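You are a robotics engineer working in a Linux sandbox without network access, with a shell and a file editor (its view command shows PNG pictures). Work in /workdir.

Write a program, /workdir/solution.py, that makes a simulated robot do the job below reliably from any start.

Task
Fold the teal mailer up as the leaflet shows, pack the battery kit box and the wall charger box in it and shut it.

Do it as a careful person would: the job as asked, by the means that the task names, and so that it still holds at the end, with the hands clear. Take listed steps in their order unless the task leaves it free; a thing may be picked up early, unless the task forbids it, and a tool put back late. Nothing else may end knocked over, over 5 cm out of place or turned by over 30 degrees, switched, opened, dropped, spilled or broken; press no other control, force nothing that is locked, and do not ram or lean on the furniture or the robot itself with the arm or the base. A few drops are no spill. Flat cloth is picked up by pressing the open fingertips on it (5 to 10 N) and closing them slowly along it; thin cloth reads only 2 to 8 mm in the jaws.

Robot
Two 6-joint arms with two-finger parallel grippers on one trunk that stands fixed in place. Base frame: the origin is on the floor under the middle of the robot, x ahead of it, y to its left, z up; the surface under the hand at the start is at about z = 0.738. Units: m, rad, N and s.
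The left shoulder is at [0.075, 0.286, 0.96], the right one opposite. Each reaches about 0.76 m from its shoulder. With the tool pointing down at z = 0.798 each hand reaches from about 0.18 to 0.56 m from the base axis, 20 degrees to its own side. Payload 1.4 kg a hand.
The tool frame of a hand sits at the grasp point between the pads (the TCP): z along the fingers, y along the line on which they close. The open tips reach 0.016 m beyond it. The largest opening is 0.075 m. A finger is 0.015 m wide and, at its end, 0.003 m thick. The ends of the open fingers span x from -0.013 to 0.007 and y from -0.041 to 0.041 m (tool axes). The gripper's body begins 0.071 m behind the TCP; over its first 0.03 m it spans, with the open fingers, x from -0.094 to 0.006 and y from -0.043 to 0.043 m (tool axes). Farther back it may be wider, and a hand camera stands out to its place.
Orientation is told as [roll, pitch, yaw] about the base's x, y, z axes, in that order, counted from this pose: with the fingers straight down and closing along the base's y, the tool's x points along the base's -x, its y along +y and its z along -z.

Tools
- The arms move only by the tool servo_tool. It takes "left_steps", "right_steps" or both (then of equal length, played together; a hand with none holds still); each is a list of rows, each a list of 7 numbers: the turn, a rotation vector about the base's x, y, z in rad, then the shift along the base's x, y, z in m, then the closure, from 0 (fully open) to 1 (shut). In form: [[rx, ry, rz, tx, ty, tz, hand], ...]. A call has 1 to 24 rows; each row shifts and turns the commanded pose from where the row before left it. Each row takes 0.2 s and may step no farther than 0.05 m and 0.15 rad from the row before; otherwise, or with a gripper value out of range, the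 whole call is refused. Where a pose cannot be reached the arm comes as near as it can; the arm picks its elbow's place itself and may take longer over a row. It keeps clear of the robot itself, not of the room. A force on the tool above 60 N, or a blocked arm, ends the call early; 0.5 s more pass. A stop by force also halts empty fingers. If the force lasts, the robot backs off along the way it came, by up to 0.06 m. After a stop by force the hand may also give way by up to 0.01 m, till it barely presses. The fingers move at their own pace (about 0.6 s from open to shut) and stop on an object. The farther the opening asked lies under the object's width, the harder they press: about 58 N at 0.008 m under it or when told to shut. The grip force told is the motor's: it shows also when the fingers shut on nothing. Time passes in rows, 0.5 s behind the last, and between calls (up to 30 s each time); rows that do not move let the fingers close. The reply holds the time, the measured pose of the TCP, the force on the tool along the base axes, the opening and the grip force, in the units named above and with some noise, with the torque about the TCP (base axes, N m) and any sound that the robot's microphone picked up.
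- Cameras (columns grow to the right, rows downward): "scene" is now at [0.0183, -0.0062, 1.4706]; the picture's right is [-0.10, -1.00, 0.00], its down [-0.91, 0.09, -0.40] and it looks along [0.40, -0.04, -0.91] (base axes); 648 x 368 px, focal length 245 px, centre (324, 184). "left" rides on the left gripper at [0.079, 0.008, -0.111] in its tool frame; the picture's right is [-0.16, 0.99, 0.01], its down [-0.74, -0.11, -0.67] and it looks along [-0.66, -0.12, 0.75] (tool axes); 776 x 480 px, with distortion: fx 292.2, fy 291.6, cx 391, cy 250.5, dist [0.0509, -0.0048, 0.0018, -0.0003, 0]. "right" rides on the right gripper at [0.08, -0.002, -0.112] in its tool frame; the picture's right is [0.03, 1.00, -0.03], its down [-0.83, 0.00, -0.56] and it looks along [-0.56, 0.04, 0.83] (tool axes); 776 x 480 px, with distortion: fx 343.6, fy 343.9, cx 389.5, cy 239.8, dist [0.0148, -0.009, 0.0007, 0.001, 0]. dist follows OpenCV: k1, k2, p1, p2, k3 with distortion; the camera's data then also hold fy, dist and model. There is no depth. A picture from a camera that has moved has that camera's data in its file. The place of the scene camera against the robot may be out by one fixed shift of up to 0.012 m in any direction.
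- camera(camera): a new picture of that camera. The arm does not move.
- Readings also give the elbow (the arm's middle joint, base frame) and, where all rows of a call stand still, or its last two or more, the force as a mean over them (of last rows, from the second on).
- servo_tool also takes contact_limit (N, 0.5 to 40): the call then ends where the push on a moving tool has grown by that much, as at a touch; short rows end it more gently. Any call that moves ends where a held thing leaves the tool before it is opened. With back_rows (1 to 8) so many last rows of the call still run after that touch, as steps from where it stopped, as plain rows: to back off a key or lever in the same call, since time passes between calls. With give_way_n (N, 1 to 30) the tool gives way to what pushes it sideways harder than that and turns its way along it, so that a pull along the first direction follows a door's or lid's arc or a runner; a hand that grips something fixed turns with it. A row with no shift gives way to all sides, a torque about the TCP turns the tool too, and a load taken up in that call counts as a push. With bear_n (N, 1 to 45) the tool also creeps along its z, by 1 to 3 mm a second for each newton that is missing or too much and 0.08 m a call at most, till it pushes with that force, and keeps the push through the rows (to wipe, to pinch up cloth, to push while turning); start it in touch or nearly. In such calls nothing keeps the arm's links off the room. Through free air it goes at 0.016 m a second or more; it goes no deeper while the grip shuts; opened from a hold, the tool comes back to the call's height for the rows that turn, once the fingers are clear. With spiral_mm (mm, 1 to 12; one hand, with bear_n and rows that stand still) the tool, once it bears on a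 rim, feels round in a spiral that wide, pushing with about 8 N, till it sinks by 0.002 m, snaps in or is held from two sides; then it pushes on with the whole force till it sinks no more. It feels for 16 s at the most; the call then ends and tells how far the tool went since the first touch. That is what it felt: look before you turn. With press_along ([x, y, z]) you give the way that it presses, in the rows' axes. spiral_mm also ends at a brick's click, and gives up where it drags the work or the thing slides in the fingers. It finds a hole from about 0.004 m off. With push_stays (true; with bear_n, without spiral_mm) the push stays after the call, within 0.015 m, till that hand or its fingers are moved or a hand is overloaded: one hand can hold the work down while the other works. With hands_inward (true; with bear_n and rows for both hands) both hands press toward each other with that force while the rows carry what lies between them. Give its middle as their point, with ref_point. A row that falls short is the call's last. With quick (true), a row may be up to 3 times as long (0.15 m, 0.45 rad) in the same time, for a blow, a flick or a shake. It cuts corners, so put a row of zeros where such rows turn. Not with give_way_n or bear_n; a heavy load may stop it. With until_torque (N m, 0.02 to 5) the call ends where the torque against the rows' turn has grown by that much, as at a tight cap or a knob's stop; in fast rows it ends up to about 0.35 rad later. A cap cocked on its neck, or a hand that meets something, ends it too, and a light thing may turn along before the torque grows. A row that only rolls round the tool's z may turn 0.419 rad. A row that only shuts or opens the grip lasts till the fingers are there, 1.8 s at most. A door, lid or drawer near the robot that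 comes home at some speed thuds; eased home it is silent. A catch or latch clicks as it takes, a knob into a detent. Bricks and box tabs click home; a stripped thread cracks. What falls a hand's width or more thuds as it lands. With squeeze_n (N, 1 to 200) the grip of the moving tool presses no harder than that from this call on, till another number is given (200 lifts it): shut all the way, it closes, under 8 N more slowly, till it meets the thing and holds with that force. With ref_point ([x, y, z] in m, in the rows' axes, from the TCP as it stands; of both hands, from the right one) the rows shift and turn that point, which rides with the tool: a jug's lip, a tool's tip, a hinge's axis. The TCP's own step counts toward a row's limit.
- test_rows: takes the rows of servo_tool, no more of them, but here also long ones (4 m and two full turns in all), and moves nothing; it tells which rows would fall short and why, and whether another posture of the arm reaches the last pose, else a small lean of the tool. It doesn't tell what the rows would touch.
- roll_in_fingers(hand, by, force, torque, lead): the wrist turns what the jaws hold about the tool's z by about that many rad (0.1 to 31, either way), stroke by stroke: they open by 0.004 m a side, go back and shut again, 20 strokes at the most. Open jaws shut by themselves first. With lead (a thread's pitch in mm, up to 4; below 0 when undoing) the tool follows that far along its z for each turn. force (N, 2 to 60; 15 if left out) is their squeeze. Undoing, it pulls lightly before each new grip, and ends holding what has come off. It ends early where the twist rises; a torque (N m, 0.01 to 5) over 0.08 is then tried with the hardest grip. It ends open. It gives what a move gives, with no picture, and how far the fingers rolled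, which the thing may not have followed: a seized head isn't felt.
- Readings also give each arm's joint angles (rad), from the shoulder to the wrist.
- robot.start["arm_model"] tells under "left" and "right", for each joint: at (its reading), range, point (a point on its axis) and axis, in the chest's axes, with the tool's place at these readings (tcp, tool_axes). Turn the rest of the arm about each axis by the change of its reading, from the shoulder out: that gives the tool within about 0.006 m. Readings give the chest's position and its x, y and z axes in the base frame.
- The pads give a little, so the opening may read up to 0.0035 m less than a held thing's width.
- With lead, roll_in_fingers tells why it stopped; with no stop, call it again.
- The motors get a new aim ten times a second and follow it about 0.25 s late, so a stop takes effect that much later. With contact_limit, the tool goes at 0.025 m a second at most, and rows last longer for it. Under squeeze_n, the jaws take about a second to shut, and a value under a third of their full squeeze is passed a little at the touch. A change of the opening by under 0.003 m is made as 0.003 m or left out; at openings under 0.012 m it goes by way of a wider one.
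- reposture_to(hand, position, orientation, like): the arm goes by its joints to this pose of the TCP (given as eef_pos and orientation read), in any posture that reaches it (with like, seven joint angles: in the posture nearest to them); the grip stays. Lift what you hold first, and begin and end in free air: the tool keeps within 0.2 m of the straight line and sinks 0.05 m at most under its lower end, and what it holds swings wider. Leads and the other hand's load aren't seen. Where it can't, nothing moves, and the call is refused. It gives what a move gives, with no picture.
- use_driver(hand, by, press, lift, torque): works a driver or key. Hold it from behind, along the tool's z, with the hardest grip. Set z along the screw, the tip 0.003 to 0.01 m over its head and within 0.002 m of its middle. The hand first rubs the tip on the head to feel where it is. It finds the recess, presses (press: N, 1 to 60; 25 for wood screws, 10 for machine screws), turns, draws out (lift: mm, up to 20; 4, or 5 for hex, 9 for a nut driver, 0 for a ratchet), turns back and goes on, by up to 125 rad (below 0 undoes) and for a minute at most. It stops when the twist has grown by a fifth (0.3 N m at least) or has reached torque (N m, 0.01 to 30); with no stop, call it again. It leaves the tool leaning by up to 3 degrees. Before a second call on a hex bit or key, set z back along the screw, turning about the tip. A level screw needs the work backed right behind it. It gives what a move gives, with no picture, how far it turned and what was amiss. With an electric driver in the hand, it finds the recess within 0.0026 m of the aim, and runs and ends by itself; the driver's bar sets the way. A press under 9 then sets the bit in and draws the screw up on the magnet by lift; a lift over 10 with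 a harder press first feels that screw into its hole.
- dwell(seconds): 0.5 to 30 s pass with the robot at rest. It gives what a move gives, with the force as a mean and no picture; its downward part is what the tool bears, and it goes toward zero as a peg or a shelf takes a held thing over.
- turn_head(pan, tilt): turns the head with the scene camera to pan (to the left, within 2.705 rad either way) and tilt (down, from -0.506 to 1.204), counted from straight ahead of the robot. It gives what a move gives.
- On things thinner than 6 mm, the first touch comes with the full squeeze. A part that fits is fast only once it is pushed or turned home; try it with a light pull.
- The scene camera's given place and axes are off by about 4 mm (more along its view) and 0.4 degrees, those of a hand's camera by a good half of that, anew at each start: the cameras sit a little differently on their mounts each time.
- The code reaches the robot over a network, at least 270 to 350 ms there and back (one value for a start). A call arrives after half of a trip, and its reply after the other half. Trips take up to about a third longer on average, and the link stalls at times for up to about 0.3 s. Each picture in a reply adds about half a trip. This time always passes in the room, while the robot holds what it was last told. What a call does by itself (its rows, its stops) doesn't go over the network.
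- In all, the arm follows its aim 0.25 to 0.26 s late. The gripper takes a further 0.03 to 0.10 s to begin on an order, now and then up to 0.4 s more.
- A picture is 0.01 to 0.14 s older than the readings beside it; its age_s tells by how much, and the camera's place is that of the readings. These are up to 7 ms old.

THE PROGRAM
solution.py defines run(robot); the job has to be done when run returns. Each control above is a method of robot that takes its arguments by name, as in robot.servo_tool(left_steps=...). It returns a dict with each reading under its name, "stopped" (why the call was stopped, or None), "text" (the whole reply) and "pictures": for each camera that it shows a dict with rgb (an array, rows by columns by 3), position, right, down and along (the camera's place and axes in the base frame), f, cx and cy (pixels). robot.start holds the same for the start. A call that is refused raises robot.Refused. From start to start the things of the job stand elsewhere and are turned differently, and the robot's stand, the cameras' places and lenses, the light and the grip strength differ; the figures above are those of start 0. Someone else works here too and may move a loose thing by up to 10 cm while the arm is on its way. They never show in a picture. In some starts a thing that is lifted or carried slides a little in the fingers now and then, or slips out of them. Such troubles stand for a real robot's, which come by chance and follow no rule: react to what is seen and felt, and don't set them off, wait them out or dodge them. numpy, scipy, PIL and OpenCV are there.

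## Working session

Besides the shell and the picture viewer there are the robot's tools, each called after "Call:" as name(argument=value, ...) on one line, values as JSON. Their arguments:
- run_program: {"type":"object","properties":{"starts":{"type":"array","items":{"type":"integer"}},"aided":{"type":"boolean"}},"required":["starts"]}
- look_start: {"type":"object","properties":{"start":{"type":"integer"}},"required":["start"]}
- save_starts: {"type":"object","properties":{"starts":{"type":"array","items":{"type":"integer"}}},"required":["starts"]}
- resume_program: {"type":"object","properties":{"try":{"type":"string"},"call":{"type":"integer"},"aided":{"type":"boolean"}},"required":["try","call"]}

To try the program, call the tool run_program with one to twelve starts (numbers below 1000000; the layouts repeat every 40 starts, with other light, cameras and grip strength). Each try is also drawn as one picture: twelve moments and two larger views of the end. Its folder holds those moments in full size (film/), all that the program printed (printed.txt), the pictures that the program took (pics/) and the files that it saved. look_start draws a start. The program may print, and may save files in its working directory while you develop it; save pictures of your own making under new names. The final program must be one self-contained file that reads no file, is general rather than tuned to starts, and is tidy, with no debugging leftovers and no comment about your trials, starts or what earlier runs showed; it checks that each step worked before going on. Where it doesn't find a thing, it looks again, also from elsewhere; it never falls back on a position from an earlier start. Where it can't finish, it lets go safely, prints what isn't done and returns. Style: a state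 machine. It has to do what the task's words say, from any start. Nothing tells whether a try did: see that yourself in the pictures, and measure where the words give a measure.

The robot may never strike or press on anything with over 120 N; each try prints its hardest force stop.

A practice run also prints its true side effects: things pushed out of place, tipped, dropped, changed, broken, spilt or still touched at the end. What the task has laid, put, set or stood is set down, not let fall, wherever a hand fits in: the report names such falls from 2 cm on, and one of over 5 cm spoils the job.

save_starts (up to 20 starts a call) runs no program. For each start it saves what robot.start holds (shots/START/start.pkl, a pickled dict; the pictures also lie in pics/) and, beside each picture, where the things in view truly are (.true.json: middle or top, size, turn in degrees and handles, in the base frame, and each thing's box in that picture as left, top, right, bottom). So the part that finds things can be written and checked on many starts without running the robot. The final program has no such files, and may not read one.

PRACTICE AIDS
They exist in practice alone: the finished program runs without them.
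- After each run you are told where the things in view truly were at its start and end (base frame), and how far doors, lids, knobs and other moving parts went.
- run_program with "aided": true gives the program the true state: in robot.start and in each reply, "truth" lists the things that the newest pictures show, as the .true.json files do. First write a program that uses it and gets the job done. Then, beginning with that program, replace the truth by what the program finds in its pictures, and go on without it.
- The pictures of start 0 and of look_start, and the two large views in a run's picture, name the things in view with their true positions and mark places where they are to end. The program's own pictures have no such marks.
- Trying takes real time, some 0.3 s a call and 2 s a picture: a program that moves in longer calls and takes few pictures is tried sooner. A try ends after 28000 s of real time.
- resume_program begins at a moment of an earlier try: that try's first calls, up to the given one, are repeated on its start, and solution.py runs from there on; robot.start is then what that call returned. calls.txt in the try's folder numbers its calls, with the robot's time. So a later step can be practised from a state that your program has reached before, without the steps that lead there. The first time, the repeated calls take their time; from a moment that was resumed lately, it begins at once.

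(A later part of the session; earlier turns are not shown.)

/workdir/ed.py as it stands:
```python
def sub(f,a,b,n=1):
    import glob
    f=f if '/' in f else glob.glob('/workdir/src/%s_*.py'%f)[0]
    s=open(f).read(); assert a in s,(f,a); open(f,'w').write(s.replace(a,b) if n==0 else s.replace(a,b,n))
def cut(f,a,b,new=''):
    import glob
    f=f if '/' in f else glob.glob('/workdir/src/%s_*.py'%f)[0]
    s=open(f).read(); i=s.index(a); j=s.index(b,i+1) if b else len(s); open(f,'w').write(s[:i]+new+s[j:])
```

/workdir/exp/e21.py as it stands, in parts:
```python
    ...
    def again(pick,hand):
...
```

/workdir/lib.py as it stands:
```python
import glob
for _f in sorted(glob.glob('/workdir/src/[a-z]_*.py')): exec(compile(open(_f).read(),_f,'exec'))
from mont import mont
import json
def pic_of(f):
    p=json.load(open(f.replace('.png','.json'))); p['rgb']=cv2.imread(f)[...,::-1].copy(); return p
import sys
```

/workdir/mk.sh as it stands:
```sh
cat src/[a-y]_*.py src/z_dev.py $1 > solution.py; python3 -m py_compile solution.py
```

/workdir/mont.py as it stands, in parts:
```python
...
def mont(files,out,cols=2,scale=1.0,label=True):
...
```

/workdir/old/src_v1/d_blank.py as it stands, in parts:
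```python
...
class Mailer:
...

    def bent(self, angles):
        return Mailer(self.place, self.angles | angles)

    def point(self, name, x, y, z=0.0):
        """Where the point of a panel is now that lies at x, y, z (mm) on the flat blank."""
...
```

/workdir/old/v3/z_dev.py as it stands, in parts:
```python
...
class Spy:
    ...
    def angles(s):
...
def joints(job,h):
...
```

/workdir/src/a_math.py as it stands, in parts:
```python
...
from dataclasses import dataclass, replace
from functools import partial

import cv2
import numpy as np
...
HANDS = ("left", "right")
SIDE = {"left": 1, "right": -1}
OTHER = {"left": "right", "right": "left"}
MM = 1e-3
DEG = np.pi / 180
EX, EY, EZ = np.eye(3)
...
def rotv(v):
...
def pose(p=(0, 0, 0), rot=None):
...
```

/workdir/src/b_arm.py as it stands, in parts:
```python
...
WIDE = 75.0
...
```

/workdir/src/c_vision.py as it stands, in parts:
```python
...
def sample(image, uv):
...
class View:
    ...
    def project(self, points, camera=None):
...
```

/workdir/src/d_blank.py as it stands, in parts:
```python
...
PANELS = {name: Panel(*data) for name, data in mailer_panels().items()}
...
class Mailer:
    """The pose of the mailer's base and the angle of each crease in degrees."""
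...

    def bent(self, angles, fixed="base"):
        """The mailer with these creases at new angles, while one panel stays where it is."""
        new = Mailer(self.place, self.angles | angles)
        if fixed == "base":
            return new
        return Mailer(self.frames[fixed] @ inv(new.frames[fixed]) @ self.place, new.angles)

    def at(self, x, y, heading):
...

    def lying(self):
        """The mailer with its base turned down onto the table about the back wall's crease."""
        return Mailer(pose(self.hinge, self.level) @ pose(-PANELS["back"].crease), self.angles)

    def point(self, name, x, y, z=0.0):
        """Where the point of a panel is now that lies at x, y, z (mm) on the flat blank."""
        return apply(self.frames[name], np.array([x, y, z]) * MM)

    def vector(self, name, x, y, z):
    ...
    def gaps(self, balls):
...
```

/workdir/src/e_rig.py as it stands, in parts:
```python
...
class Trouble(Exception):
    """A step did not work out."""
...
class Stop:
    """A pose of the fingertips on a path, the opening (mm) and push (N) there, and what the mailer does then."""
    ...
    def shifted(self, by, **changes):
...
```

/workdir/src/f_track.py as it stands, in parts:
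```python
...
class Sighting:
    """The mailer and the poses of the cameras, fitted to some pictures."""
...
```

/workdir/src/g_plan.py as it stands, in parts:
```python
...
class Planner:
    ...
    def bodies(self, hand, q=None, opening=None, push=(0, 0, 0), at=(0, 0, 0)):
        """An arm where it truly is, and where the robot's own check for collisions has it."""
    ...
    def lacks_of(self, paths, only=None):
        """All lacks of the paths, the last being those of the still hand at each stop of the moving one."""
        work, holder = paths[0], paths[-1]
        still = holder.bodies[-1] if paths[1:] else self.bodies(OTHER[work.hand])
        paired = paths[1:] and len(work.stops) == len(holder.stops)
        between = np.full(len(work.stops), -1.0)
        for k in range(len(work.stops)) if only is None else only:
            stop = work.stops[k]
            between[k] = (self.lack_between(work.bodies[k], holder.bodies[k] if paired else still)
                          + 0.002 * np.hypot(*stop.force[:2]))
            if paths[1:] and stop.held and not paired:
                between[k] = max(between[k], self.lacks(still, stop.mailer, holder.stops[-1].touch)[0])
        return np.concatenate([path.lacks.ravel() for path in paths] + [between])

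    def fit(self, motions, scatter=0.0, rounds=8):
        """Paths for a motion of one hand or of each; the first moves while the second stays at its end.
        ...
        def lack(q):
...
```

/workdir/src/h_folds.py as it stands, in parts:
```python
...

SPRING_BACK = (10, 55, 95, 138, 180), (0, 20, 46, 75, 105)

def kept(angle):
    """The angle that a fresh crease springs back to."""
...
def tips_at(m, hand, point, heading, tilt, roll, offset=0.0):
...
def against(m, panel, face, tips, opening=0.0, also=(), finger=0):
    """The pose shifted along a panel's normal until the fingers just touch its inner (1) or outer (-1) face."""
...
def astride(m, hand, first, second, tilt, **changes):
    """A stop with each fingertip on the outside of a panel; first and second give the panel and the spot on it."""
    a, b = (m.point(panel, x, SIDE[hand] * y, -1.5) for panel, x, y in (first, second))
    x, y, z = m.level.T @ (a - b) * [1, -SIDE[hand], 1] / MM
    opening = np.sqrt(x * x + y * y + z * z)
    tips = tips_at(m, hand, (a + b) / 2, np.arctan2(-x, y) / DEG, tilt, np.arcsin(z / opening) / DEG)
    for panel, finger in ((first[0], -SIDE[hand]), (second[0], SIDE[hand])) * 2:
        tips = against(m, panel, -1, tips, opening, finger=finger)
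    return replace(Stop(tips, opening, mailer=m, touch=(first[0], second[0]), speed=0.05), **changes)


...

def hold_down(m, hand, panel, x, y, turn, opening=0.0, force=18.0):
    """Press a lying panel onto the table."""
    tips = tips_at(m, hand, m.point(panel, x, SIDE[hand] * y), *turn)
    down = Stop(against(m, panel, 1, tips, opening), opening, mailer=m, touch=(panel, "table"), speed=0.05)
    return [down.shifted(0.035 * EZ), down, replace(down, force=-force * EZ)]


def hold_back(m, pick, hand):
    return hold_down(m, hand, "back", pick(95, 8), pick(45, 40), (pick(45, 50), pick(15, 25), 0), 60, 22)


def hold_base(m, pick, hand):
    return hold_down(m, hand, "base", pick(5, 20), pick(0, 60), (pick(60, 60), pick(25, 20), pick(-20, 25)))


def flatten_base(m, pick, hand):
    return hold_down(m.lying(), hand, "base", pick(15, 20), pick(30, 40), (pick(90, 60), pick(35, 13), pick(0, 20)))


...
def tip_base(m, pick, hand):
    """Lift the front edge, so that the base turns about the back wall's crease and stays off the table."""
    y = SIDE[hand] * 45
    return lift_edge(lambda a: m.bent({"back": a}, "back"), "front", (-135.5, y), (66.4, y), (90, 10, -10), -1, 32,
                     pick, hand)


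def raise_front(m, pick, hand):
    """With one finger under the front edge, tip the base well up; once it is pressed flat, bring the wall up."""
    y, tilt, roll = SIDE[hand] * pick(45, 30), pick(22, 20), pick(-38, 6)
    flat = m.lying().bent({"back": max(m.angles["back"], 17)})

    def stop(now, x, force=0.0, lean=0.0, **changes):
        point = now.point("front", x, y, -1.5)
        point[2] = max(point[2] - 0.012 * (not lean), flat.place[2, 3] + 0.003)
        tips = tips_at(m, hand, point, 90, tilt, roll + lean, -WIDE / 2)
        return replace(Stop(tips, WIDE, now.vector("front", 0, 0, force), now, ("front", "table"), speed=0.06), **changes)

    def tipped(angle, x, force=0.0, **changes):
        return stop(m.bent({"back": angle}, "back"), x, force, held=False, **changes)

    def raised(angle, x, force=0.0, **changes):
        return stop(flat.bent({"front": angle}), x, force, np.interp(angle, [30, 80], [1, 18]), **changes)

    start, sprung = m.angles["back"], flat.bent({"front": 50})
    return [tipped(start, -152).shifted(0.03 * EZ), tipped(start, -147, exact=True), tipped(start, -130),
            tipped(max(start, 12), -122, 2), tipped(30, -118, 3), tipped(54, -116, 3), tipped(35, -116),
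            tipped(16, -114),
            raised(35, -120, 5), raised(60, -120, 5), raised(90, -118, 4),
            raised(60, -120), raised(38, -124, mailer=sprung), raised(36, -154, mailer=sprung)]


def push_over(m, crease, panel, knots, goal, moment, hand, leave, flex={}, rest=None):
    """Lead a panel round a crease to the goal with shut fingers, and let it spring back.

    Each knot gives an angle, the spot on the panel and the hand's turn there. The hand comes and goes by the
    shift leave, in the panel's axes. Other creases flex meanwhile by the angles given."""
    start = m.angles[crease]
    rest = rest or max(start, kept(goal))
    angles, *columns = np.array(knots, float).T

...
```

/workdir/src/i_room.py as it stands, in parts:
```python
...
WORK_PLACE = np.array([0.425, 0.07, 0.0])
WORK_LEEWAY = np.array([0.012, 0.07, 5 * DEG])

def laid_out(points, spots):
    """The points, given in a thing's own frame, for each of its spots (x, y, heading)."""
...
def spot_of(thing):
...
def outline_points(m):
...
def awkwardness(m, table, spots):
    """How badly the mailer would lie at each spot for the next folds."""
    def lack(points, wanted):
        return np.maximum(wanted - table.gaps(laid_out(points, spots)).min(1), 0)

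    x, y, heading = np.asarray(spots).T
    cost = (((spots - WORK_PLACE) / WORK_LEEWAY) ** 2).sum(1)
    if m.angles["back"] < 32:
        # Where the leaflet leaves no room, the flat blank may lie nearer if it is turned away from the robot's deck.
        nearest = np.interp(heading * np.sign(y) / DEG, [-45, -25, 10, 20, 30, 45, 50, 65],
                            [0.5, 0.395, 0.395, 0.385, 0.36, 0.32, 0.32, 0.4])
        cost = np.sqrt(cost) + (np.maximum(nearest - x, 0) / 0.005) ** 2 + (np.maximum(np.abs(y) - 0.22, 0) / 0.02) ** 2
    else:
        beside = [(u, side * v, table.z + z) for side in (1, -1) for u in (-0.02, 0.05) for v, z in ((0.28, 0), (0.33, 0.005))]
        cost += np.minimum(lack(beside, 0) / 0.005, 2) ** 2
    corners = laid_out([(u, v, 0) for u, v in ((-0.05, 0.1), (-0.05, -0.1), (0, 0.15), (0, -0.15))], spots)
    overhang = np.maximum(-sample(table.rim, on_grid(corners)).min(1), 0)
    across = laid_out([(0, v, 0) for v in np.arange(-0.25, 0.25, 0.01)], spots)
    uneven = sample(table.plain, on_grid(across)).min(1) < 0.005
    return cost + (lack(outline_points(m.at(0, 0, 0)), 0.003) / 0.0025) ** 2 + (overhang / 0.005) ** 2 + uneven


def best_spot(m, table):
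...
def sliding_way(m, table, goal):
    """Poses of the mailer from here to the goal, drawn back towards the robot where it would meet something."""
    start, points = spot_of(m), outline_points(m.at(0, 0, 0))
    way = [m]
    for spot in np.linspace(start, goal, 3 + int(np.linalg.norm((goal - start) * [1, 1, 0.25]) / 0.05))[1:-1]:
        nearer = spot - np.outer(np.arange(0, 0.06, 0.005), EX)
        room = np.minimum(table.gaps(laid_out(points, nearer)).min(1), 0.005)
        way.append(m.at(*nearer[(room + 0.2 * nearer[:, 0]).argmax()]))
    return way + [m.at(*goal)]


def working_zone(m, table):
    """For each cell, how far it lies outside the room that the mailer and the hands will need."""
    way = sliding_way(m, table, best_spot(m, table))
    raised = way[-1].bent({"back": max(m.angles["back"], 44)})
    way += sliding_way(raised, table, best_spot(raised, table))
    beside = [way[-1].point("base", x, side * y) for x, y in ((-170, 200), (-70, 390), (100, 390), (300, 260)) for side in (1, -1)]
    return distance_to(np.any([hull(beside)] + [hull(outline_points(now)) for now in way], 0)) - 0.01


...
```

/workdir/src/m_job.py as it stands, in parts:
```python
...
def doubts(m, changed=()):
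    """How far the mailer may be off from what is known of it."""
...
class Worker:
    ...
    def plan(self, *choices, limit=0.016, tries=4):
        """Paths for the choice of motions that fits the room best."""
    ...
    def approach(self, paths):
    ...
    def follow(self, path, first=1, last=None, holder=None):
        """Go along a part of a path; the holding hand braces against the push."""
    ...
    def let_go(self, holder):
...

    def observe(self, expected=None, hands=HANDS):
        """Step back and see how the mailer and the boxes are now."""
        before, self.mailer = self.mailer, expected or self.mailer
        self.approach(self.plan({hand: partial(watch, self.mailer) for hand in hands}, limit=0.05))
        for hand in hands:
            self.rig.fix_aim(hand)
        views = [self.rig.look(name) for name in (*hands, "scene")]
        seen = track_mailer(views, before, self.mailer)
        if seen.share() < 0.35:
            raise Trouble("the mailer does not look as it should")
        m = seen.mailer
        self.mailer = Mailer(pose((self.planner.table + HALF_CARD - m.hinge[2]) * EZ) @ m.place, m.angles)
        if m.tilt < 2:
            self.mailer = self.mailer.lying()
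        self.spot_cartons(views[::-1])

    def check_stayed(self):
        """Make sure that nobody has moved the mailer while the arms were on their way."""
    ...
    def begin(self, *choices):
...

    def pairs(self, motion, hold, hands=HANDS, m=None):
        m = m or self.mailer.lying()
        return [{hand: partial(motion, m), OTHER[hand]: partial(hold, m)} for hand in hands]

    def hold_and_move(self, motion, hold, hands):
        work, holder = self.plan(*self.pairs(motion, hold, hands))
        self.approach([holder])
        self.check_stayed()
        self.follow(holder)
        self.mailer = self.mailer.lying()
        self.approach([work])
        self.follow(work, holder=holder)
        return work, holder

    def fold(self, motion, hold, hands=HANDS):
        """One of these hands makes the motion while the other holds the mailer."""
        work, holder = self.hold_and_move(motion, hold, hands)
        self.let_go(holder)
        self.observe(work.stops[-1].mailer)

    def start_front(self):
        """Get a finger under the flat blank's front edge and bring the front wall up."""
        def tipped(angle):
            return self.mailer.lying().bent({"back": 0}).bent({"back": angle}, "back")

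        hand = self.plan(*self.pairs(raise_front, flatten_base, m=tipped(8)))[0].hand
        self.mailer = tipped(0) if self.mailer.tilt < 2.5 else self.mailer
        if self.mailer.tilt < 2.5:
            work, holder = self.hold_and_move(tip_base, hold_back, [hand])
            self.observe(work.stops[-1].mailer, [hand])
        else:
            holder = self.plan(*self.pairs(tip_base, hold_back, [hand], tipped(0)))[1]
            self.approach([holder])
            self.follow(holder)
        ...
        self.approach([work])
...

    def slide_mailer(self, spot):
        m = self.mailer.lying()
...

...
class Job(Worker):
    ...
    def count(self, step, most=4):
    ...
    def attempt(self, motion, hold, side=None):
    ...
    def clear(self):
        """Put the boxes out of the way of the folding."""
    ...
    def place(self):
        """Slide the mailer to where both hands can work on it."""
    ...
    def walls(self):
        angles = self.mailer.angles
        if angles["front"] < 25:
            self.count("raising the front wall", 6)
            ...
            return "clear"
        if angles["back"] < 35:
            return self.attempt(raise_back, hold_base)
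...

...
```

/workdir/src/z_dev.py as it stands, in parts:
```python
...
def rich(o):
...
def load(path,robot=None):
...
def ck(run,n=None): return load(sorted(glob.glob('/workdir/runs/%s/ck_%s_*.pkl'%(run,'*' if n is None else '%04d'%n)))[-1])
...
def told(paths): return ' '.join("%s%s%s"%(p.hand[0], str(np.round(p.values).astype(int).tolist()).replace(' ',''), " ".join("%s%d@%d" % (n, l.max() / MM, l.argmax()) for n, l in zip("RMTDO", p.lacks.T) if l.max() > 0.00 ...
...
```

View /workdir/tmp/m.png

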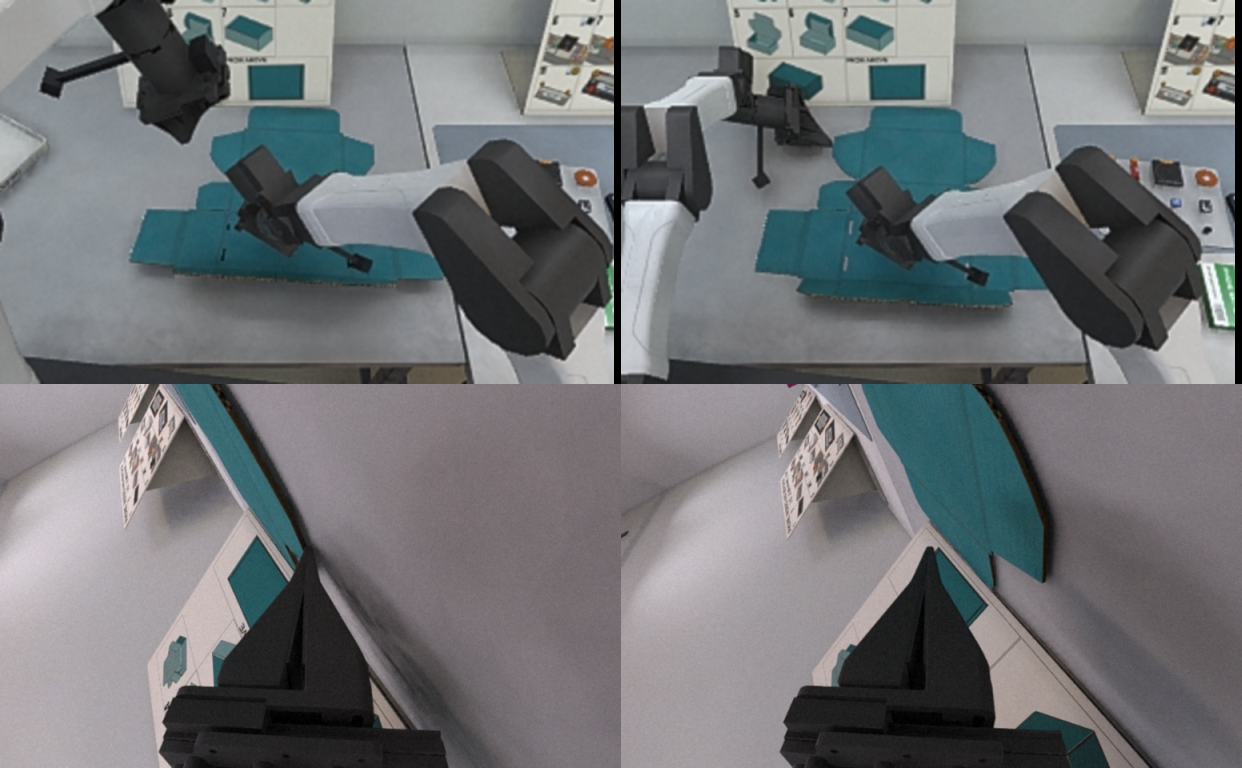

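```bash
cd /workdir && python3 - <<'E'
from lib import *
P='runs/067_start2/pics/'
ims=[cv2.resize(cv2.imread(P+f)[130:330,340:560],None,fx=2.5,fy=2.5,interpolation=cv2.INTER_CUBIC) for f in ('288_left.png',)]+[cv2.imread(P+f) for f in ('297_left.png',)]
mont(ims,'tmp/m.png',2,0.8)
# gravity moments about the back crease
for n,p in PANELS.items():
    c=p.corners[:,:2].astype(np.float32)*1000; M=cv2.moments(c); print(n,round(M['m00']),round(M['m10']/M['m00']-66.4),end='; ')
a=b=0
for n,p in PANELS.items():
    M=cv2.moments(p.corners[:,:2].astype(np.float32)*1000); v=M['m10']-66.4*M['m00']
    if v>0:a+=v
    else:b-=v
print(a,b)
E
```

```text
base 28738 -66; front 14497 -167; back 14518 35; lid 25155 134; flap 11004 229; left front ear 3593 -166; left back ear 3593 33; left wing 5380 134; left outer 9329 -66; left top 862 -66; left inner 8189 -66; right front ear 3593 -166; right back ear 3593 33; right wing 5380 134; right outer 9329 -66; right top 862 -66; right inner 8189 -66; 8085521.541758808 7969947.602877355
```

View /workdir/tmp/m.png

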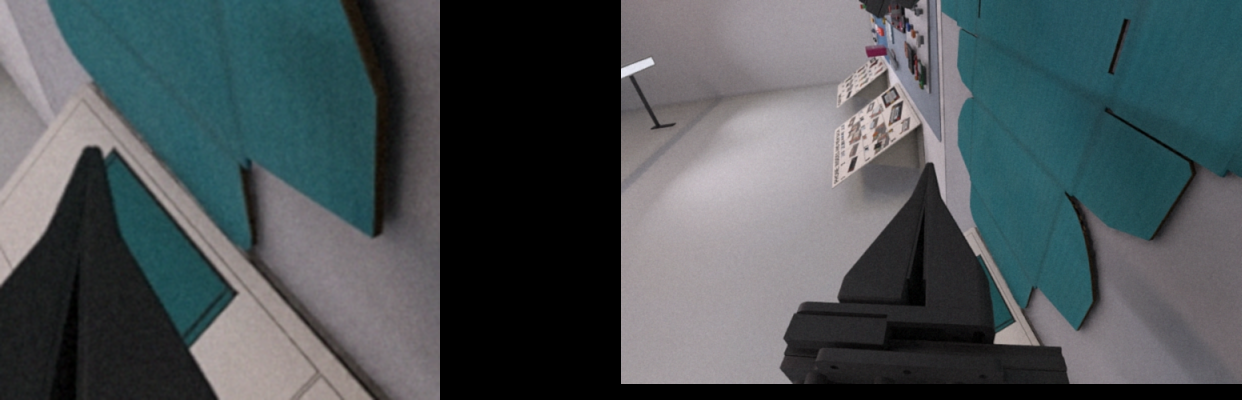

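```bash
cd /workdir && python3 - <<'E'
from lib import *
job=ck('065_start2',231); m=job.mailer.lying().bent({'back':0}); T=job.table
print(spot_of(m), best_spot(m,T))
pts=np.array([m.point('flap',327,y) for y in (-70,0,70)]); print(np.round(pts*1000), T.gaps(pts[None])*1000)
d=rich(pickle.load(open('runs/067_start2/sight_0272.pkl','rb')))
ims=[]
for v in d['views']:
    s=Sighting(d['views'],job.mailer.bent({'back':7},'back'),doubts(job.mailer))
for v,c in zip(d['views'],s.cameras):
    X,Y=np.meshgrid(np.arange(0.80,0.70,-0.0004),np.arange(0.25,-0.1,-0.0004),indexing='ij')
    uv=v.project(np.stack([X,Y,X*0+T.z],-1),c)
    im=sample(v.rgb,uv)[...,::-1].copy()
    for x in (0.74,0.75,0.76): cv2.line(im,(0,int((0.8-x)/0.0004)),(30,int((0.8-x)/0.0004)),(0,0,255))
    ims.append(im)
mont(ims,'tmp/m.png',1,1)
E
```

```text
[0.4 0.  0. ] [0.4 0.  0.1]
[[750. -30. 747.]
 [747.  40. 747.]
 [745. 110. 747.]] [[14.6  7.1 -5.6]]
```

View /workdir/tmp/m.png

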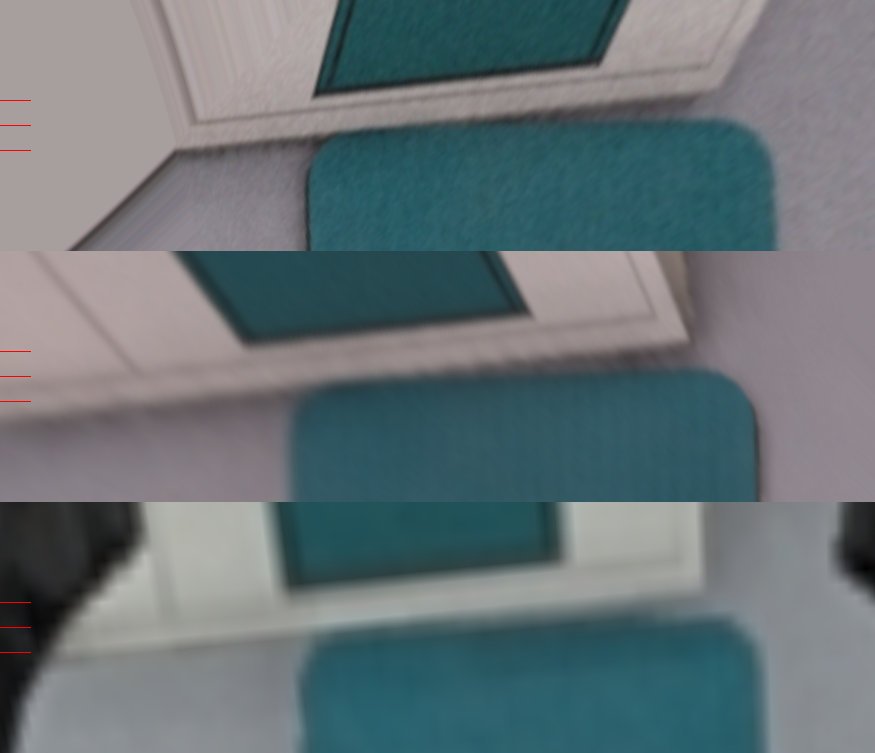

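```bash
cd /workdir && python3 - <<'E'
from ed import *
cut('d','    def lying(self):','    def point(','''    def lying(self, tilt=0.0):
        """The mailer turned about the back wall's crease until its base lies on the table, or is tipped by so much."""
        return Mailer(pose(self.hinge, self.level @ rotv(tilt * DEG * EY)) @ pose(-PANELS["back"].crease), self.angles)

    def tipped(self, angle):
        """The mailer with its back wall on the table and its base turned up."""
        return self.bent({"back": angle}).lying(angle)

''')
cut('d','    def bent(self','    def at(','''    def bent(self, angles):
        return Mailer(self.place, self.angles | angles)

''')
cut('h','def hold_down(','def hold_base(','''def hold_down(m, hand, panel, x, y, turn, opening=0.0, force=18.0):
    """Press a panel onto the table; a base that is tipped up is led down."""
    def stop(now):
        tips = tips_at(m, hand, now.point(panel, x, SIDE[hand] * y), *turn)
        return Stop(against(now, panel, 1, tips, opening), opening, mailer=now, touch=(panel, "table"), speed=0.05)

    tilts = [m.tilt] if panel == "back" else np.linspace(0, m.tilt, int(1.8 + m.tilt / 15))[::-1]
    down = [stop(m.lying(tilt)) for tilt in tilts]
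    return [down[0].shifted(0.035 * EZ), *down, replace(down[-1], force=-force * EZ)]


def hold_back(m, pick, hand):
    swung = m.tipped(SWING).bent({"front": 8})
    return hold_down(swung, hand, "back", pick(102, 10), pick(55, 35), (pick(20, 50), pick(5, 25), 0), 60, 22)


''')
sub('h','hold_down(m.lying(), hand, "base", pick(15, 20)','hold_down(m.tipped(kept(SWING)), hand, "base", pick(10, 20)')
sub('h','lambda a: m.bent({"back": a}, "back"), "front"','m.tipped, "front"')
sub('h','SPRING_BACK = (','SWING = 85\nSPRING_BACK = (')
cut('h','def raise_front(','def push_over(','''def raise_front(m, pick, hand):
    """With one finger under the front edge, swing the base up; once it is pressed flat again, bring the wall up."""
    y, tilt, roll = SIDE[hand] * pick(45, 30), pick(22, 20), pick(-38, 6)
    flat = m.lying().bent({"back": kept(SWING)})

    def stop(now, x, force=0.0, lean=0.0, sunk=0.0, **changes):
        point = now.point("front", x, y, -1.5)
        point[2] = max(point[2] - sunk, flat.place[2, 3] + 0.003)
        tips = tips_at(m, hand, point, 90, tilt, roll + lean, -WIDE / 2)
        return replace(Stop(tips, WIDE, now.vector("front", 0, 0, force), now, ("front", "table"), speed=0.06), **changes)

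    def tipped(angle, x, force=0.0, **changes):
        return stop(m.tipped(angle).bent({"front": 8 * (angle > 50)}), x, force, sunk=0.012 * (angle < 50), held=False, **changes)

    def raised(angle, x, force=0.0, **changes):
        return stop(flat.bent({"front": angle}), x, force, np.interp(angle, [30, 80], [1, 18]), **changes)

    start, sprung = m.angles["back"], flat.bent({"front": 50})
    return [tipped(start, -152).shifted(0.03 * EZ), tipped(start, -147, exact=True), tipped(start, -130),
            tipped(max(start, 12), -122, 2), tipped(max(start, 30), -118, 3), tipped(55, -116, 3),
            tipped(SWING, -114, 3, exact=True), tipped(60, -114), tipped(38, -116), tipped(16, -114),
            raised(35, -120, 5), raised(60, -120, 5), raised(90, -118, 4),
            raised(60, -120), raised(38, -124, mailer=sprung), raised(36, -154, mailer=sprung)]


''')
sub('g','''        still = holder.bodies[-1] if paths[1:] else self.bodies(OTHER[work.hand])
''','''        now = self.bodies(OTHER[work.hand])
        still = holder.bodies[-1] if paths[1:] else now
''')
sub('g',"holder.bodies[k] if paired else still)","holder.bodies[k] if paired else still if stop.held else now)")
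cut('m','        def tipped(angle):','    def slide_mailer','''        hand = self.plan(*self.pairs(raise_front, flatten_base, m=self.mailer.tipped(8)), limit=0.05)[0].hand
        if self.mailer.tilt < 2.5:
            work, holder = self.hold_and_move(tip_base, hold_back, [hand])
            self.observe(work.stops[-1].mailer, [hand])
        else:
            holder, = self.plan({OTHER[hand]: partial(hold_back, self.mailer)})
            self.approach([holder])
            self.follow(holder)
        if self.mailer.tilt < 2.5:
            raise Trouble("the front edge did not stay off the table")
        work, flattener = self.plan(*self.pairs(raise_front, flatten_base, [hand], self.mailer.tipped(self.mailer.tilt)))
        self.approach([work])
        self.follow(work, last=10)
        self.let_go(holder)
        self.mailer = flattener.stops[0].mailer
        self.approach([flattener])
        self.follow(flattener)
        self.follow(work, 10, holder=flattener)
        self.let_go(flattener)
        self.observe(work.stops[-1].mailer)

''')
sub('i',"lack(outline_points(m.at(0, 0, 0)), 0.003) / 0.0025","lack(outline_points(m.at(0, 0, 0)), 0.012) / 0.004")
sub('i',"laid_out(points, nearer)).min(1), 0.005)","laid_out(points, nearer)).min(1), 0.012)")
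E
grep -n '"back")' src/*.py; cat tmp/pl.py; cat > tmp/fe.py <<'E'
import sys; sys.path.insert(0,'/workdir')
from lib import *
def show(job,mot,tries=2):
    best=None
    for sc in (0,.5,.7,.7)[:tries]:
        t=time.time(); f=job.planner.fit(mot,sc)
        if best is None or f[2]<best[2]: best=f
        if best[1]<.004: break
    p=best[0]; b=job.planner.lacks_of(p)[-len(p[0].stops):]
    return '%s %s %s c%.1f'%(next(iter(mot.values())).func.__name__,told(p),'B%d@%d'%(b.max()/MM,b.argmax()) if b.max()>.003 else '',best[2]),p
def park(job):
    for a in job.arms.values(): a.goal_q=a.q=a.rest; a.opening=0
E
cat > tmp/t1.py <<'E'
from fe import *
job=ck('065_start2',194); job.things.clear()
for x,y,h in ((.39,.07,0),(.425,.07,0),(.425,0,0),(.40,.18,0),(.36,.1,30),(.32,.1,46)):
  for hand in HANDS:
    park(job); m=job.mailer.at(x,y,h*DEG)
    s,p=show(job,{hand:partial(tip_base,m),OTHER[hand]:partial(hold_back,m)},1); print(x,y,h,s)
    a=job.arms[OTHER[hand]]; a.goal_q=p[1].joints[-1]; a.opening=60
    m=m.tipped(7); s,p=show(job,{hand:partial(raise_front,m),OTHER[hand]:partial(flatten_base,m)},1); print('     ',s)
E
cd tmp && time python3 t1.py
```

```text
src/m_job.py:14:    fast = [name for side in HANDS if m.latched(side) for name in (*side_parts(side), "front", "back")]
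NOPIC=1
exec(open('tmp/tm.py').read())
def scene(run):
    f=sorted(glob.glob('runs/%s/pics/*_scene.png'%run))[1]; v=View('scene',pic_of(f)); v.cov=np.diag(np.repeat([0.002,0.007],3)**2)
    st=pickle.load(open('shots/0/start.pkl','rb'))
    for h in HANDS:
        a=Arm(st,h); j=a.chain(a.rest)[1]; v.hide(a.balls(a.rest,75)); v.hide(np.linspace([*j[1],0.05],[*j[2],0.05],8))
    s=Sighting([v],search_mailer(v,Mailer(pose([0.4,0.1,0.738]))),spread(0.01,0.05,0.1,0.01)); s=Sighting([v],s.mailer.lying(),spread(0.005,0.02,0.1,0.01))
    v.pose=s.cameras[0]; m=Mailer(s.mailer.lying().place)
    C=[search_carton(v,n,m,m.place[2,3]-HALF_CARD) for n in CARTONS]
    return v,m,[c or Carton(n,flat_pose(0.29,-0.17,0.74,-1.3),np.array(CARTONS[n])) for c,n in zip(C,CARTONS)]
ims=[]
for run in sys.argv[1:]:
    v,m,C=scene(run); t=time.time(); T=Table(v,m,C)
    a=best_spot(m,T); r=m.at(*a).bent(dict(back=44,front=44)); b=best_spot(r,T); Z=working_zone(m,T); P=[]
    for c in C:
        o=distance_to(np.any([hull(k.points(footprint(k)/k.size)) for k in (P or C[1:])],0))
        P.append(replace(c,place=parking_spots(c,'right',T,Z,o)[0]))
    for c,k in (C,C[::-1]):
        if stretch('right',spot_of(c)[None])[0]>0.05: P.append(replace(c,place=nearer_spot(c,'right',T,distance_to(np.any([hull(apply(m.frames[n],PANELS[n].corners)) for n in NAMES],0)))))
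    print(run,*['%.3f %.2f %d c%.1f;'%(*s[:2],s[2]/DEG,awkwardness(k,T,s[None])[0]) for s,k in ((a,m),(b,r))],'%.1fs'%(time.time()-t))
    ims.append(pic(v,T,[m.at(*a)],P)[:,40:520])
mont(ims,'tmp/m.png',4,1)
0.39 0.07 0 tip_base l[10,0] r[110,70,20,15]M15@0  c18.1
      raise_front l[74,2,-32]M3@9 D19@0 r[11,48,95,39,-2]  c16.7
0.39 0.07 0 tip_base r[20,17] l[105,70,31,4]M18@0 B4@9 c20.2
      raise_front r[74,2,-32]M3@9 D19@0 l[11,44,100,39,0] B3@6 c17.3
0.425 0.07 0 tip_base l[10,0] r[101,72,-7,16]M18@0  c21.9
      raise_front l[54,6,-39] r[10,47,116,39,-6]  c2.0
0.425 0.07 0 tip_base r[22,22] l[95,84,27,-4]M15@0 B5@10 c20.4
      raise_front r[45,23,-39] l[10,30,90,35,0]  c1.3
0.425 0 0 tip_base l[8,-2] r[100,67,22,5]R5@0 M17@0  c19.3
      raise_front l[45,23,-39] r[10,30,91,35,0]  c1.2
0.425 0 0 tip_base r[11,-4] l[103,64,43,5]M16@1  c18.4
      raise_front r[45,22,-39] l[10,30,90,35,0]  c1.2
0.4 0.18 0 tip_base l[-1,-8] r[108,89,50,28]M23@1 B4@10 c29.3
      raise_front l[17,2,-32]R10@1 M3@9 D7@0 r[29,70,97,48,-15]M4@1 B6@12 c16.7
0.4 0.18 0 tip_base r[27,-13] l[102,59,23,-1]M15@0  c17.1
      raise_front r[67,22,-33]D17@1 l[10,30,90,35,0]  c14.2
0.36 0.1 30 tip_base l[8,11]D27@13 r[96,90,43,15]R12@0 M20@1 B19@7 c53.3
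      raise_front l[22,22,-38]D44@1 r[11,45,117,33,-5] B8@12 c50.5
0.36 0.1 30 tip_base r[10,0]D6@13 l[102,55,20,5]M17@0  c20.0
      raise_front r[70,37,-32]M3@9 D6@1 l[10,30,90,35,0]  c6.2
0.32 0.1 46 tip_base l[20,-15]D47@3 r[94,89,-26,14]R12@0 M23@1 B42@8 c112.9
      raise_front l[15,27,-32]D53@1 r[11,50,101,40,-3] B13@4 c69.8
0.32 0.1 46 tip_base r[14,-21] l[99,65,20,8]M14@1  c16.3
      raise_front r[66,38,-36]M3@9 l[14,14,107,33,0]  c3.1
real	0m26.424s
user	0m26.518s
sys	0m0.052s
```

```bash
cd /workdir && python3 - <<'E'
from ed import *
sub('h','SWING = 85','SWING = 76')
sub('h','y, tilt, roll = SIDE[hand] * pick(45, 30), pick(22, 20), pick(-38, 6)','y, tilt, steep, roll = SIDE[hand] * pick(45, 30), pick(22, 20), pick(-36, 16), pick(-36, 8)')
sub('h','''    def stop(now, x, force=0.0, lean=0.0, sunk=0.0, **changes):''','''    def stop(now, x, force, lean, sunk=0.0, **changes):''')
sub('h','90, tilt, roll + lean, -WIDE / 2)','90, tilt, lean, -WIDE / 2)')
sub('h','''x, force, sunk=0.012 * (angle < 50), held=False, **changes)''','''x, force, np.interp(angle, [12, 30], [steep, roll]),
                    0.012 * (angle < 50), held=False, **changes)''')
sub('h','np.interp(angle, [30, 80], [1, 18])','np.interp(angle, [30, 80], [roll, -20])')
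sub('h','tipped(start, -152).shifted(0.03 * EZ), tipped(start, -147, exact=True)','tipped(start, -147).shifted(0.035 * EZ), tipped(start, -145, exact=True)')
E
cd tmp && time python3 t1.py; cd ..; ls runs | tr '\n' ' '
```

```text
0.39 0.07 0 tip_base l[10,0] r[97,55,-4,8]M16@0  c16.6
      raise_front l[64,8,-21,-31] r[8,42,90,37,-5]  c2.8
0.39 0.07 0 tip_base r[21,-10] l[101,69,49,-9]  c1.5
      raise_front r[72,13,-21,-30]D4@1 l[10,29,84,34,2]  c4.1
0.425 0.07 0 tip_base l[15,9] r[95,37,-3,19]M18@0  c17.8
      raise_front l[70,16,-21,-31]R3@15 r[8,26,83,34,-3]  c3.5
0.425 0.07 0 tip_base r[20,8] l[111,71,57,7]M5@1 B3@0 c11.1
      raise_front r[45,22,-36,-36] l[10,31,90,35,0]  c1.7
0.425 0 0 tip_base l[15,10] r[95,35,29,9]M16@1  c18.6
      raise_front l[50,23,-36,-36] r[10,29,88,35,1]  c1.7
0.425 0 0 tip_base r[11,-6] l[102,50,27,7]M18@1  c20.3
      raise_front r[45,22,-36,-36] l[10,31,90,35,0]  c1.7
0.4 0.18 0 tip_base l[-1,-11] r[92,81,32,21]R5@0 M19@1 B4@10 c24.5
      raise_front l[70,42,-20,-28]R11@15 M4@8 r[12,11,59,30,-6]M5@1 B17@12 c22.2
0.4 0.18 0 tip_base r[16,-8] l[100,74,48,23]M18@1 B8@10 c21.9
      raise_front r[54,14,-24,-35] l[11,38,92,37,1]  c1.1
0.36 0.1 30 tip_base l[6,-1]D22@13 r[110,90,70,30]M16@1 B14@8 c36.2
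      raise_front l[15,13,-20,-28]D15@1 r[18,60,109,43,-15]  c17.3
0.36 0.1 30 tip_base r[10,0]D6@13 l[102,55,20,5]M18@1  c21.5
      raise_front r[66,26,-22,-34] l[10,29,88,35,0]  c1.9
0.32 0.1 46 tip_base l[15,-15]D38@3 r[101,89,47,24]M18@1 B42@10 c97.0
      raise_front l[27,22,-22,-36]D50@1 r[12,57,96,41,0] B8@8 c68.0
0.32 0.1 46 tip_base r[17,-16] l[99,49,3,16]M15@0  c16.6
      raise_front r[64,33,-28,-39] l[14,17,107,33,2]  c2.1
002_start1 004_start2 005_start25 005_start4 006_start25 007_start25 008_start25 009_start25 010_start25 011_start35 012_start11 013_start35 014_start35 015_start35 016_start35 017_start35 018_start35 019_start35 020_start35 021_start35 022_start35 023_start35 024_start35 025_start35 026_start35 027_start35 028_start35 029_start35 030_start35 031_start35 032_start35 033_start35 034_start35 035_start35 036_start35 037_start35 038_start35 039_start35 040_start35 041_start35 042_start35 043_start35 044_start35 045_start35 046_start35 047_start35 048_start35 049_start35 050_start35 051_start35 052_start35 053_start35 054_start35 055_start35 056_start35 057_start35 058_start35 059_start35 060_start35 061_start35 062_start35 063_start35 064_start0 064_start10 064_start15 064_start16 064_start18 064_start2 064_start22 064_start23 064_start28 064_start37 064_start5 064_start9 065_start2 066_start2 067_start2 
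real	0m28.652s
user	0m28.755s
sys	0m0.044s
```

```bash
cd /workdir && python3 - <<'E'
from ed import *
sub('h','SWING = 76','SWING = 88')
cut('h','def hold_back(','def hold_base(','''def hold_back(m, pick, hand):
    return hold_down(m.tipped(0), hand, "back", pick(95, 8), pick(45, 40), (pick(45, 50), pick(15, 25), 0), 60, 22)


def hold_back_far(m, pick, hand):
    swung = m.tipped(SWING).bent({"front": 8})
    return hold_down(swung, hand, "back", pick(106, 8), pick(75, 25), (pick(90, 40), pick(-15, 35), pick(5, 25)), force=28)


''')
cut('m','    def start_front','        self.approach([work])','''    def start_walls(self):
        """Bend the back wall's crease by swinging the base up, and the front wall's by pressing the base down again."""
        m = self.mailer.tipped(self.mailer.angles["back"])
        hand = self.plan(*self.pairs(raise_front, flatten_base, m=m), limit=0.05, tries=1)[0].hand
        holder, = self.begin({OTHER[hand]: partial(hold_back_far, m)})
        self.follow(holder)
        self.mailer = m
        work, flattener = self.plan(*self.pairs(raise_front, flatten_base, [hand], m))
''')
E
cat > tmp/t1.py <<'E'
from fe import *
job=ck('065_start2',194); job.things.clear()
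for x,y,h in ((.38,.07,0),(.425,.07,0),(.425,0,0),(.40,.18,0),(.36,.1,30),(.32,.1,46)):
  for hand in HANDS[h>0:]:
    park(job); m=job.mailer.at(x,y,h*DEG)
    s,p=show(job,{hand:partial(tip_base,m),OTHER[hand]:partial(hold_back,m)},1); print(x,y,h,s)
    s,p=show(job,{OTHER[hand]:partial(hold_back_far,m)},1); print('     ',s)
    a=job.arms[OTHER[hand]]; a.goal_q=p[0].joints[-1]; a.opening=0
    m=m.tipped(7); s,p=show(job,{hand:partial(raise_front,m),OTHER[hand]:partial(flatten_base,m)},1); print('     ',s)
E
cd tmp && time python3 t1.py
```

```text
0.38 0.07 0 tip_base l[17,-1] r[97,45,41,15]  c0.8
      hold_back_far r[110,83,114,19,5]M23@0  c24.8
      raise_front l[69,8,-20,-28]D11@1 r[12,36,98,37,-3]  c9.0
0.38 0.07 0 tip_base r[25,12]D5@13 l[99,17,49,30]  c4.3
      hold_back_far l[106,76,86,-8,10]  c0.3
      raise_front r[73,33,-20,-28]D15@1 l[10,30,90,35,0] B6@6 c13.3
0.425 0.07 0 tip_base l[10,0] r[96,43,42,17]  c0.4
      hold_back_far r[110,65,114,10,-10]M35@1  c40.8
      raise_front l[49,14,-26,-34] r[11,40,99,38,0]  c1.2
0.425 0.07 0 tip_base r[18,8] l[96,47,42,28]  c1.2
      hold_back_far l[106,77,81,-14,-1]R3@0 M15@1  c17.5
      raise_front r[73,37,-27,-31]M3@9 l[9,5,75,30,-6] B11@6 c9.0
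0.425 0 0 tip_base l[11,8] r[96,31,42,24]  c0.8
      hold_back_far r[105,84,105,-4,2]M23@0  c25.9
      raise_front l[57,25,-30,-37] r[10,30,90,35,0]  c1.8
0.425 0 0 tip_base r[12,-2] l[97,47,42,19]  c0.3
      hold_back_far l[105,80,121,4,7]R10@0 M23@0  c27.4
      raise_front r[47,23,-36,-36] l[10,29,90,35,0]  c1.7
0.4 0.18 0 tip_base l[-6,2] r[98,6,64,39]M3@1 B3@7 c9.3
      hold_back_far r[103,82,116,-14,-19]R25@0 M28@1  c41.8
      raise_front l[74,11,-20,-28]R13@1 r[10,30,91,35,0] B5@4 c22.4
0.4 0.18 0 tip_base r[23,3] l[97,49,44,29]  c1.2
      hold_back_far l[106,75,87,-11,10]  c0.3
      raise_front r[73,37,-23,-40]M3@9 l[10,30,90,35,0] B5@6 c5.8
0.36 0.1 30 tip_base r[11,-11] l[97,45,41,15]  c0.8
      hold_back_far l[106,75,87,-10,10]  c0.3
      raise_front r[75,31,-27,-39] l[10,29,89,35,0] B7@6 c6.0
0.32 0.1 46 tip_base r[16,-19] l[96,44,41,12]  c1.1
      hold_back_far l[106,75,87,-10,10]  c0.3
      raise_front r[74,33,-34,-42] l[12,23,108,31,-1] B3@6 c3.6
real	0m23.831s
user	0m23.929s
sys	0m0.048s
```

```bash
cd /workdir && python3 - <<'E'
from ed import *
sub('h','SWING = 88\n','')
sub('h','def hold_back_far(m, pick, hand):','def hold_back_far(m, pick, hand, swing):')
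sub('h','def flatten_base(m, pick, hand):','def flatten_base(m, pick, hand, swing):')
sub('h','def raise_front(m, pick, hand):','def raise_front(m, pick, hand, swing):')
sub('h','SWING','swing',0)
sub('h','tipped(swing, -114, 3, exact=True), tipped(60, -114), tipped(38, -116)','tipped(swing, -114, 3, exact=True), tipped(55, -114), tipped(36, -116)')
cut('m','    def start_walls','        self.approach([work])','''    def start_walls(self):
        """Bend the back wall's crease by swinging the base up, and the front wall's by pressing the base down again."""
        m = self.mailer.tipped(self.mailer.angles["back"])
        hands = sorted(HANDS, key=lambda hand: -m.point("front", -135, SIDE[hand] * 50)[0] + 0.005 * SIDE[hand])
        for swing, hand in product((88, 78, 68, 58), hands):
            (holder,), lack, _ = self.planner.fit({OTHER[hand]: partial(hold_back_far, m, swing=swing)})
            if lack < 0.006:
                break
        self.approach([holder])
        self.check_stayed()
        self.follow(holder)
        self.mailer = m
        work, flattener = self.plan(*self.pairs(partial(raise_front, swing=swing), partial(flatten_base, swing=swing), [hand], m))
''')
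sub('a','from functools import partial\n','from functools import partial\nfrom itertools import product\n')
cut('m','        if angles["front"] < 25:','        if angles["back"] < 35:','''        if angles["back"] < 3.5:
            return self.attempt(tip_base, hold_back)
        if angles["front"] < 25 or angles["back"] < 16:
            self.count("raising the front wall")
            self.start_walls()
            return "clear"
''')
sub('m','''        m = m or self.mailer.lying()
        return [{hand: partial(motion, m), OTHER[hand]: partial(hold, m)} for hand in hands]''','''        return [{hand: partial(motion, self.mailer.lying()), OTHER[hand]: partial(hold, self.mailer)} for hand in hands]''')
sub('m','hands=HANDS, m=None):','hands=HANDS):')
sub('m','[hand], m))','[hand]))')
sub('m','''        self.mailer = self.mailer.lying()
        self.approach([work])''','''        self.mailer = holder.stops[-1].mailer
        self.approach([work])''')
cut('m','    def hold_and_move','    def start_walls','''    def fold(self, motion, hold, hands=HANDS):
        """One of these hands makes the motion while the other holds the mailer."""
        work, holder = self.plan(*self.pairs(motion, hold, hands))
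        self.approach([holder])
        self.check_stayed()
        self.follow(holder)
        self.mailer = holder.stops[-1].mailer
        self.approach([work])
        self.follow(work, holder=holder)
        self.let_go(holder)
        self.observe(work.stops[-1].mailer)

''')
sub('i','''WORK_LEEWAY = np.array([0.012, 0.07, 5 * DEG])''','''FLAT_PLACE = np.array([0.402, 0.11, 4 * DEG])
WORK_LEEWAY = np.array([0.012, 0.07, 5 * DEG])''')
sub('i','''    cost = (((spots - WORK_PLACE) / WORK_LEEWAY) ** 2).sum(1)
    if m.angles["back"] < 32:''','''    flat = m.angles["back"] < 16 or m.angles["front"] < 25
    cost = (((spots - (FLAT_PLACE if flat else WORK_PLACE)) / WORK_LEEWAY) ** 2).sum(1)
    if flat:''')
sub('i','''raised = way[-1].bent({"back": max(m.angles["back"], 44)})''','''raised = way[-1].bent({wall: max(m.angles[wall], 42) for wall in ("front", "back")})''')
E
(echo 'import sys; sys.path.insert(0,"/workdir")'; cat tmp/pl.py) > tmp/pl2.py; python3 tmp/pl2.py 064_start{0,10,18,2,22,23,28,37}
```

```text
064_start0 0.355 0.01 44 c9.0; 0.425 0.07 0 c0.0; 0.9s
064_start10 0.395 0.15 8 c2.1; 0.425 0.06 -4 c1.8; 0.8s
064_start18 0.315 0.04 48 c44.7; 0.405 0.09 0 c7.6; 0.7s
064_start2 0.395 0.10 4 c0.6; 0.425 0.06 0 c0.0; 0.8s
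064_start22 0.345 0.07 36 c8.0; 0.425 0.16 0 c1.7; 0.8s
064_start23 0.375 0.22 44 c9.9; 0.415 0.01 -4 c3.5; 0.8s
064_start28 0.405 0.12 4 c0.3; 0.425 0.07 0 c0.0; 0.9s
064_start37 0.395 0.12 4 c0.7; 0.425 0.07 0 c0.0; 0.9s
```

View /workdir/tmp/m.png

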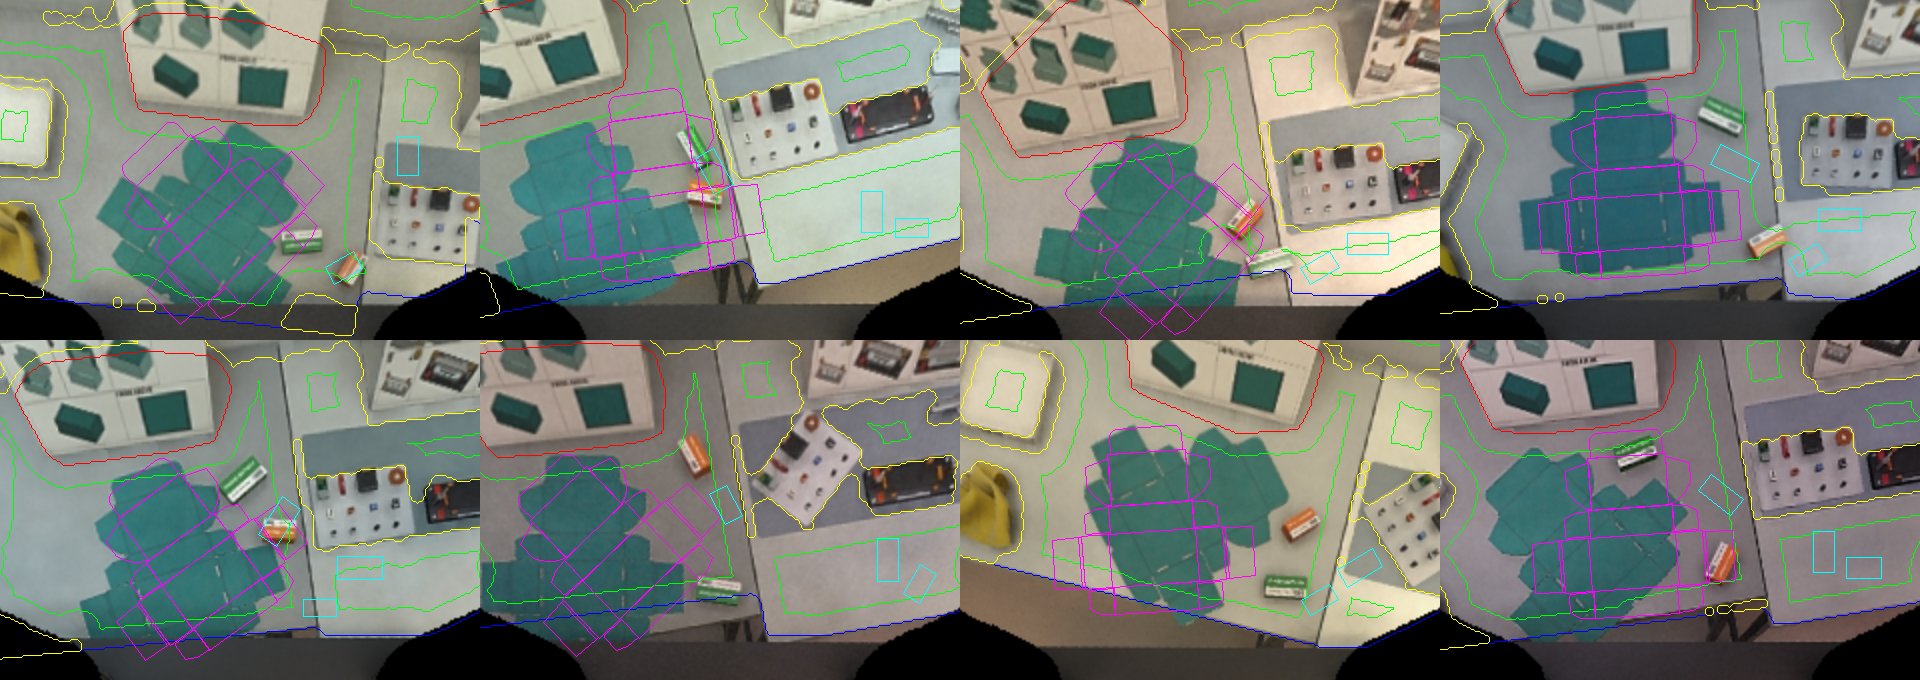

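```bash
cd /workdir && cat > exp/f1.py <<'E'
def SETUP(job): job.handling=None
MOST=2
E
sh mk.sh exp/f1.py
```

```text
(no output)
```

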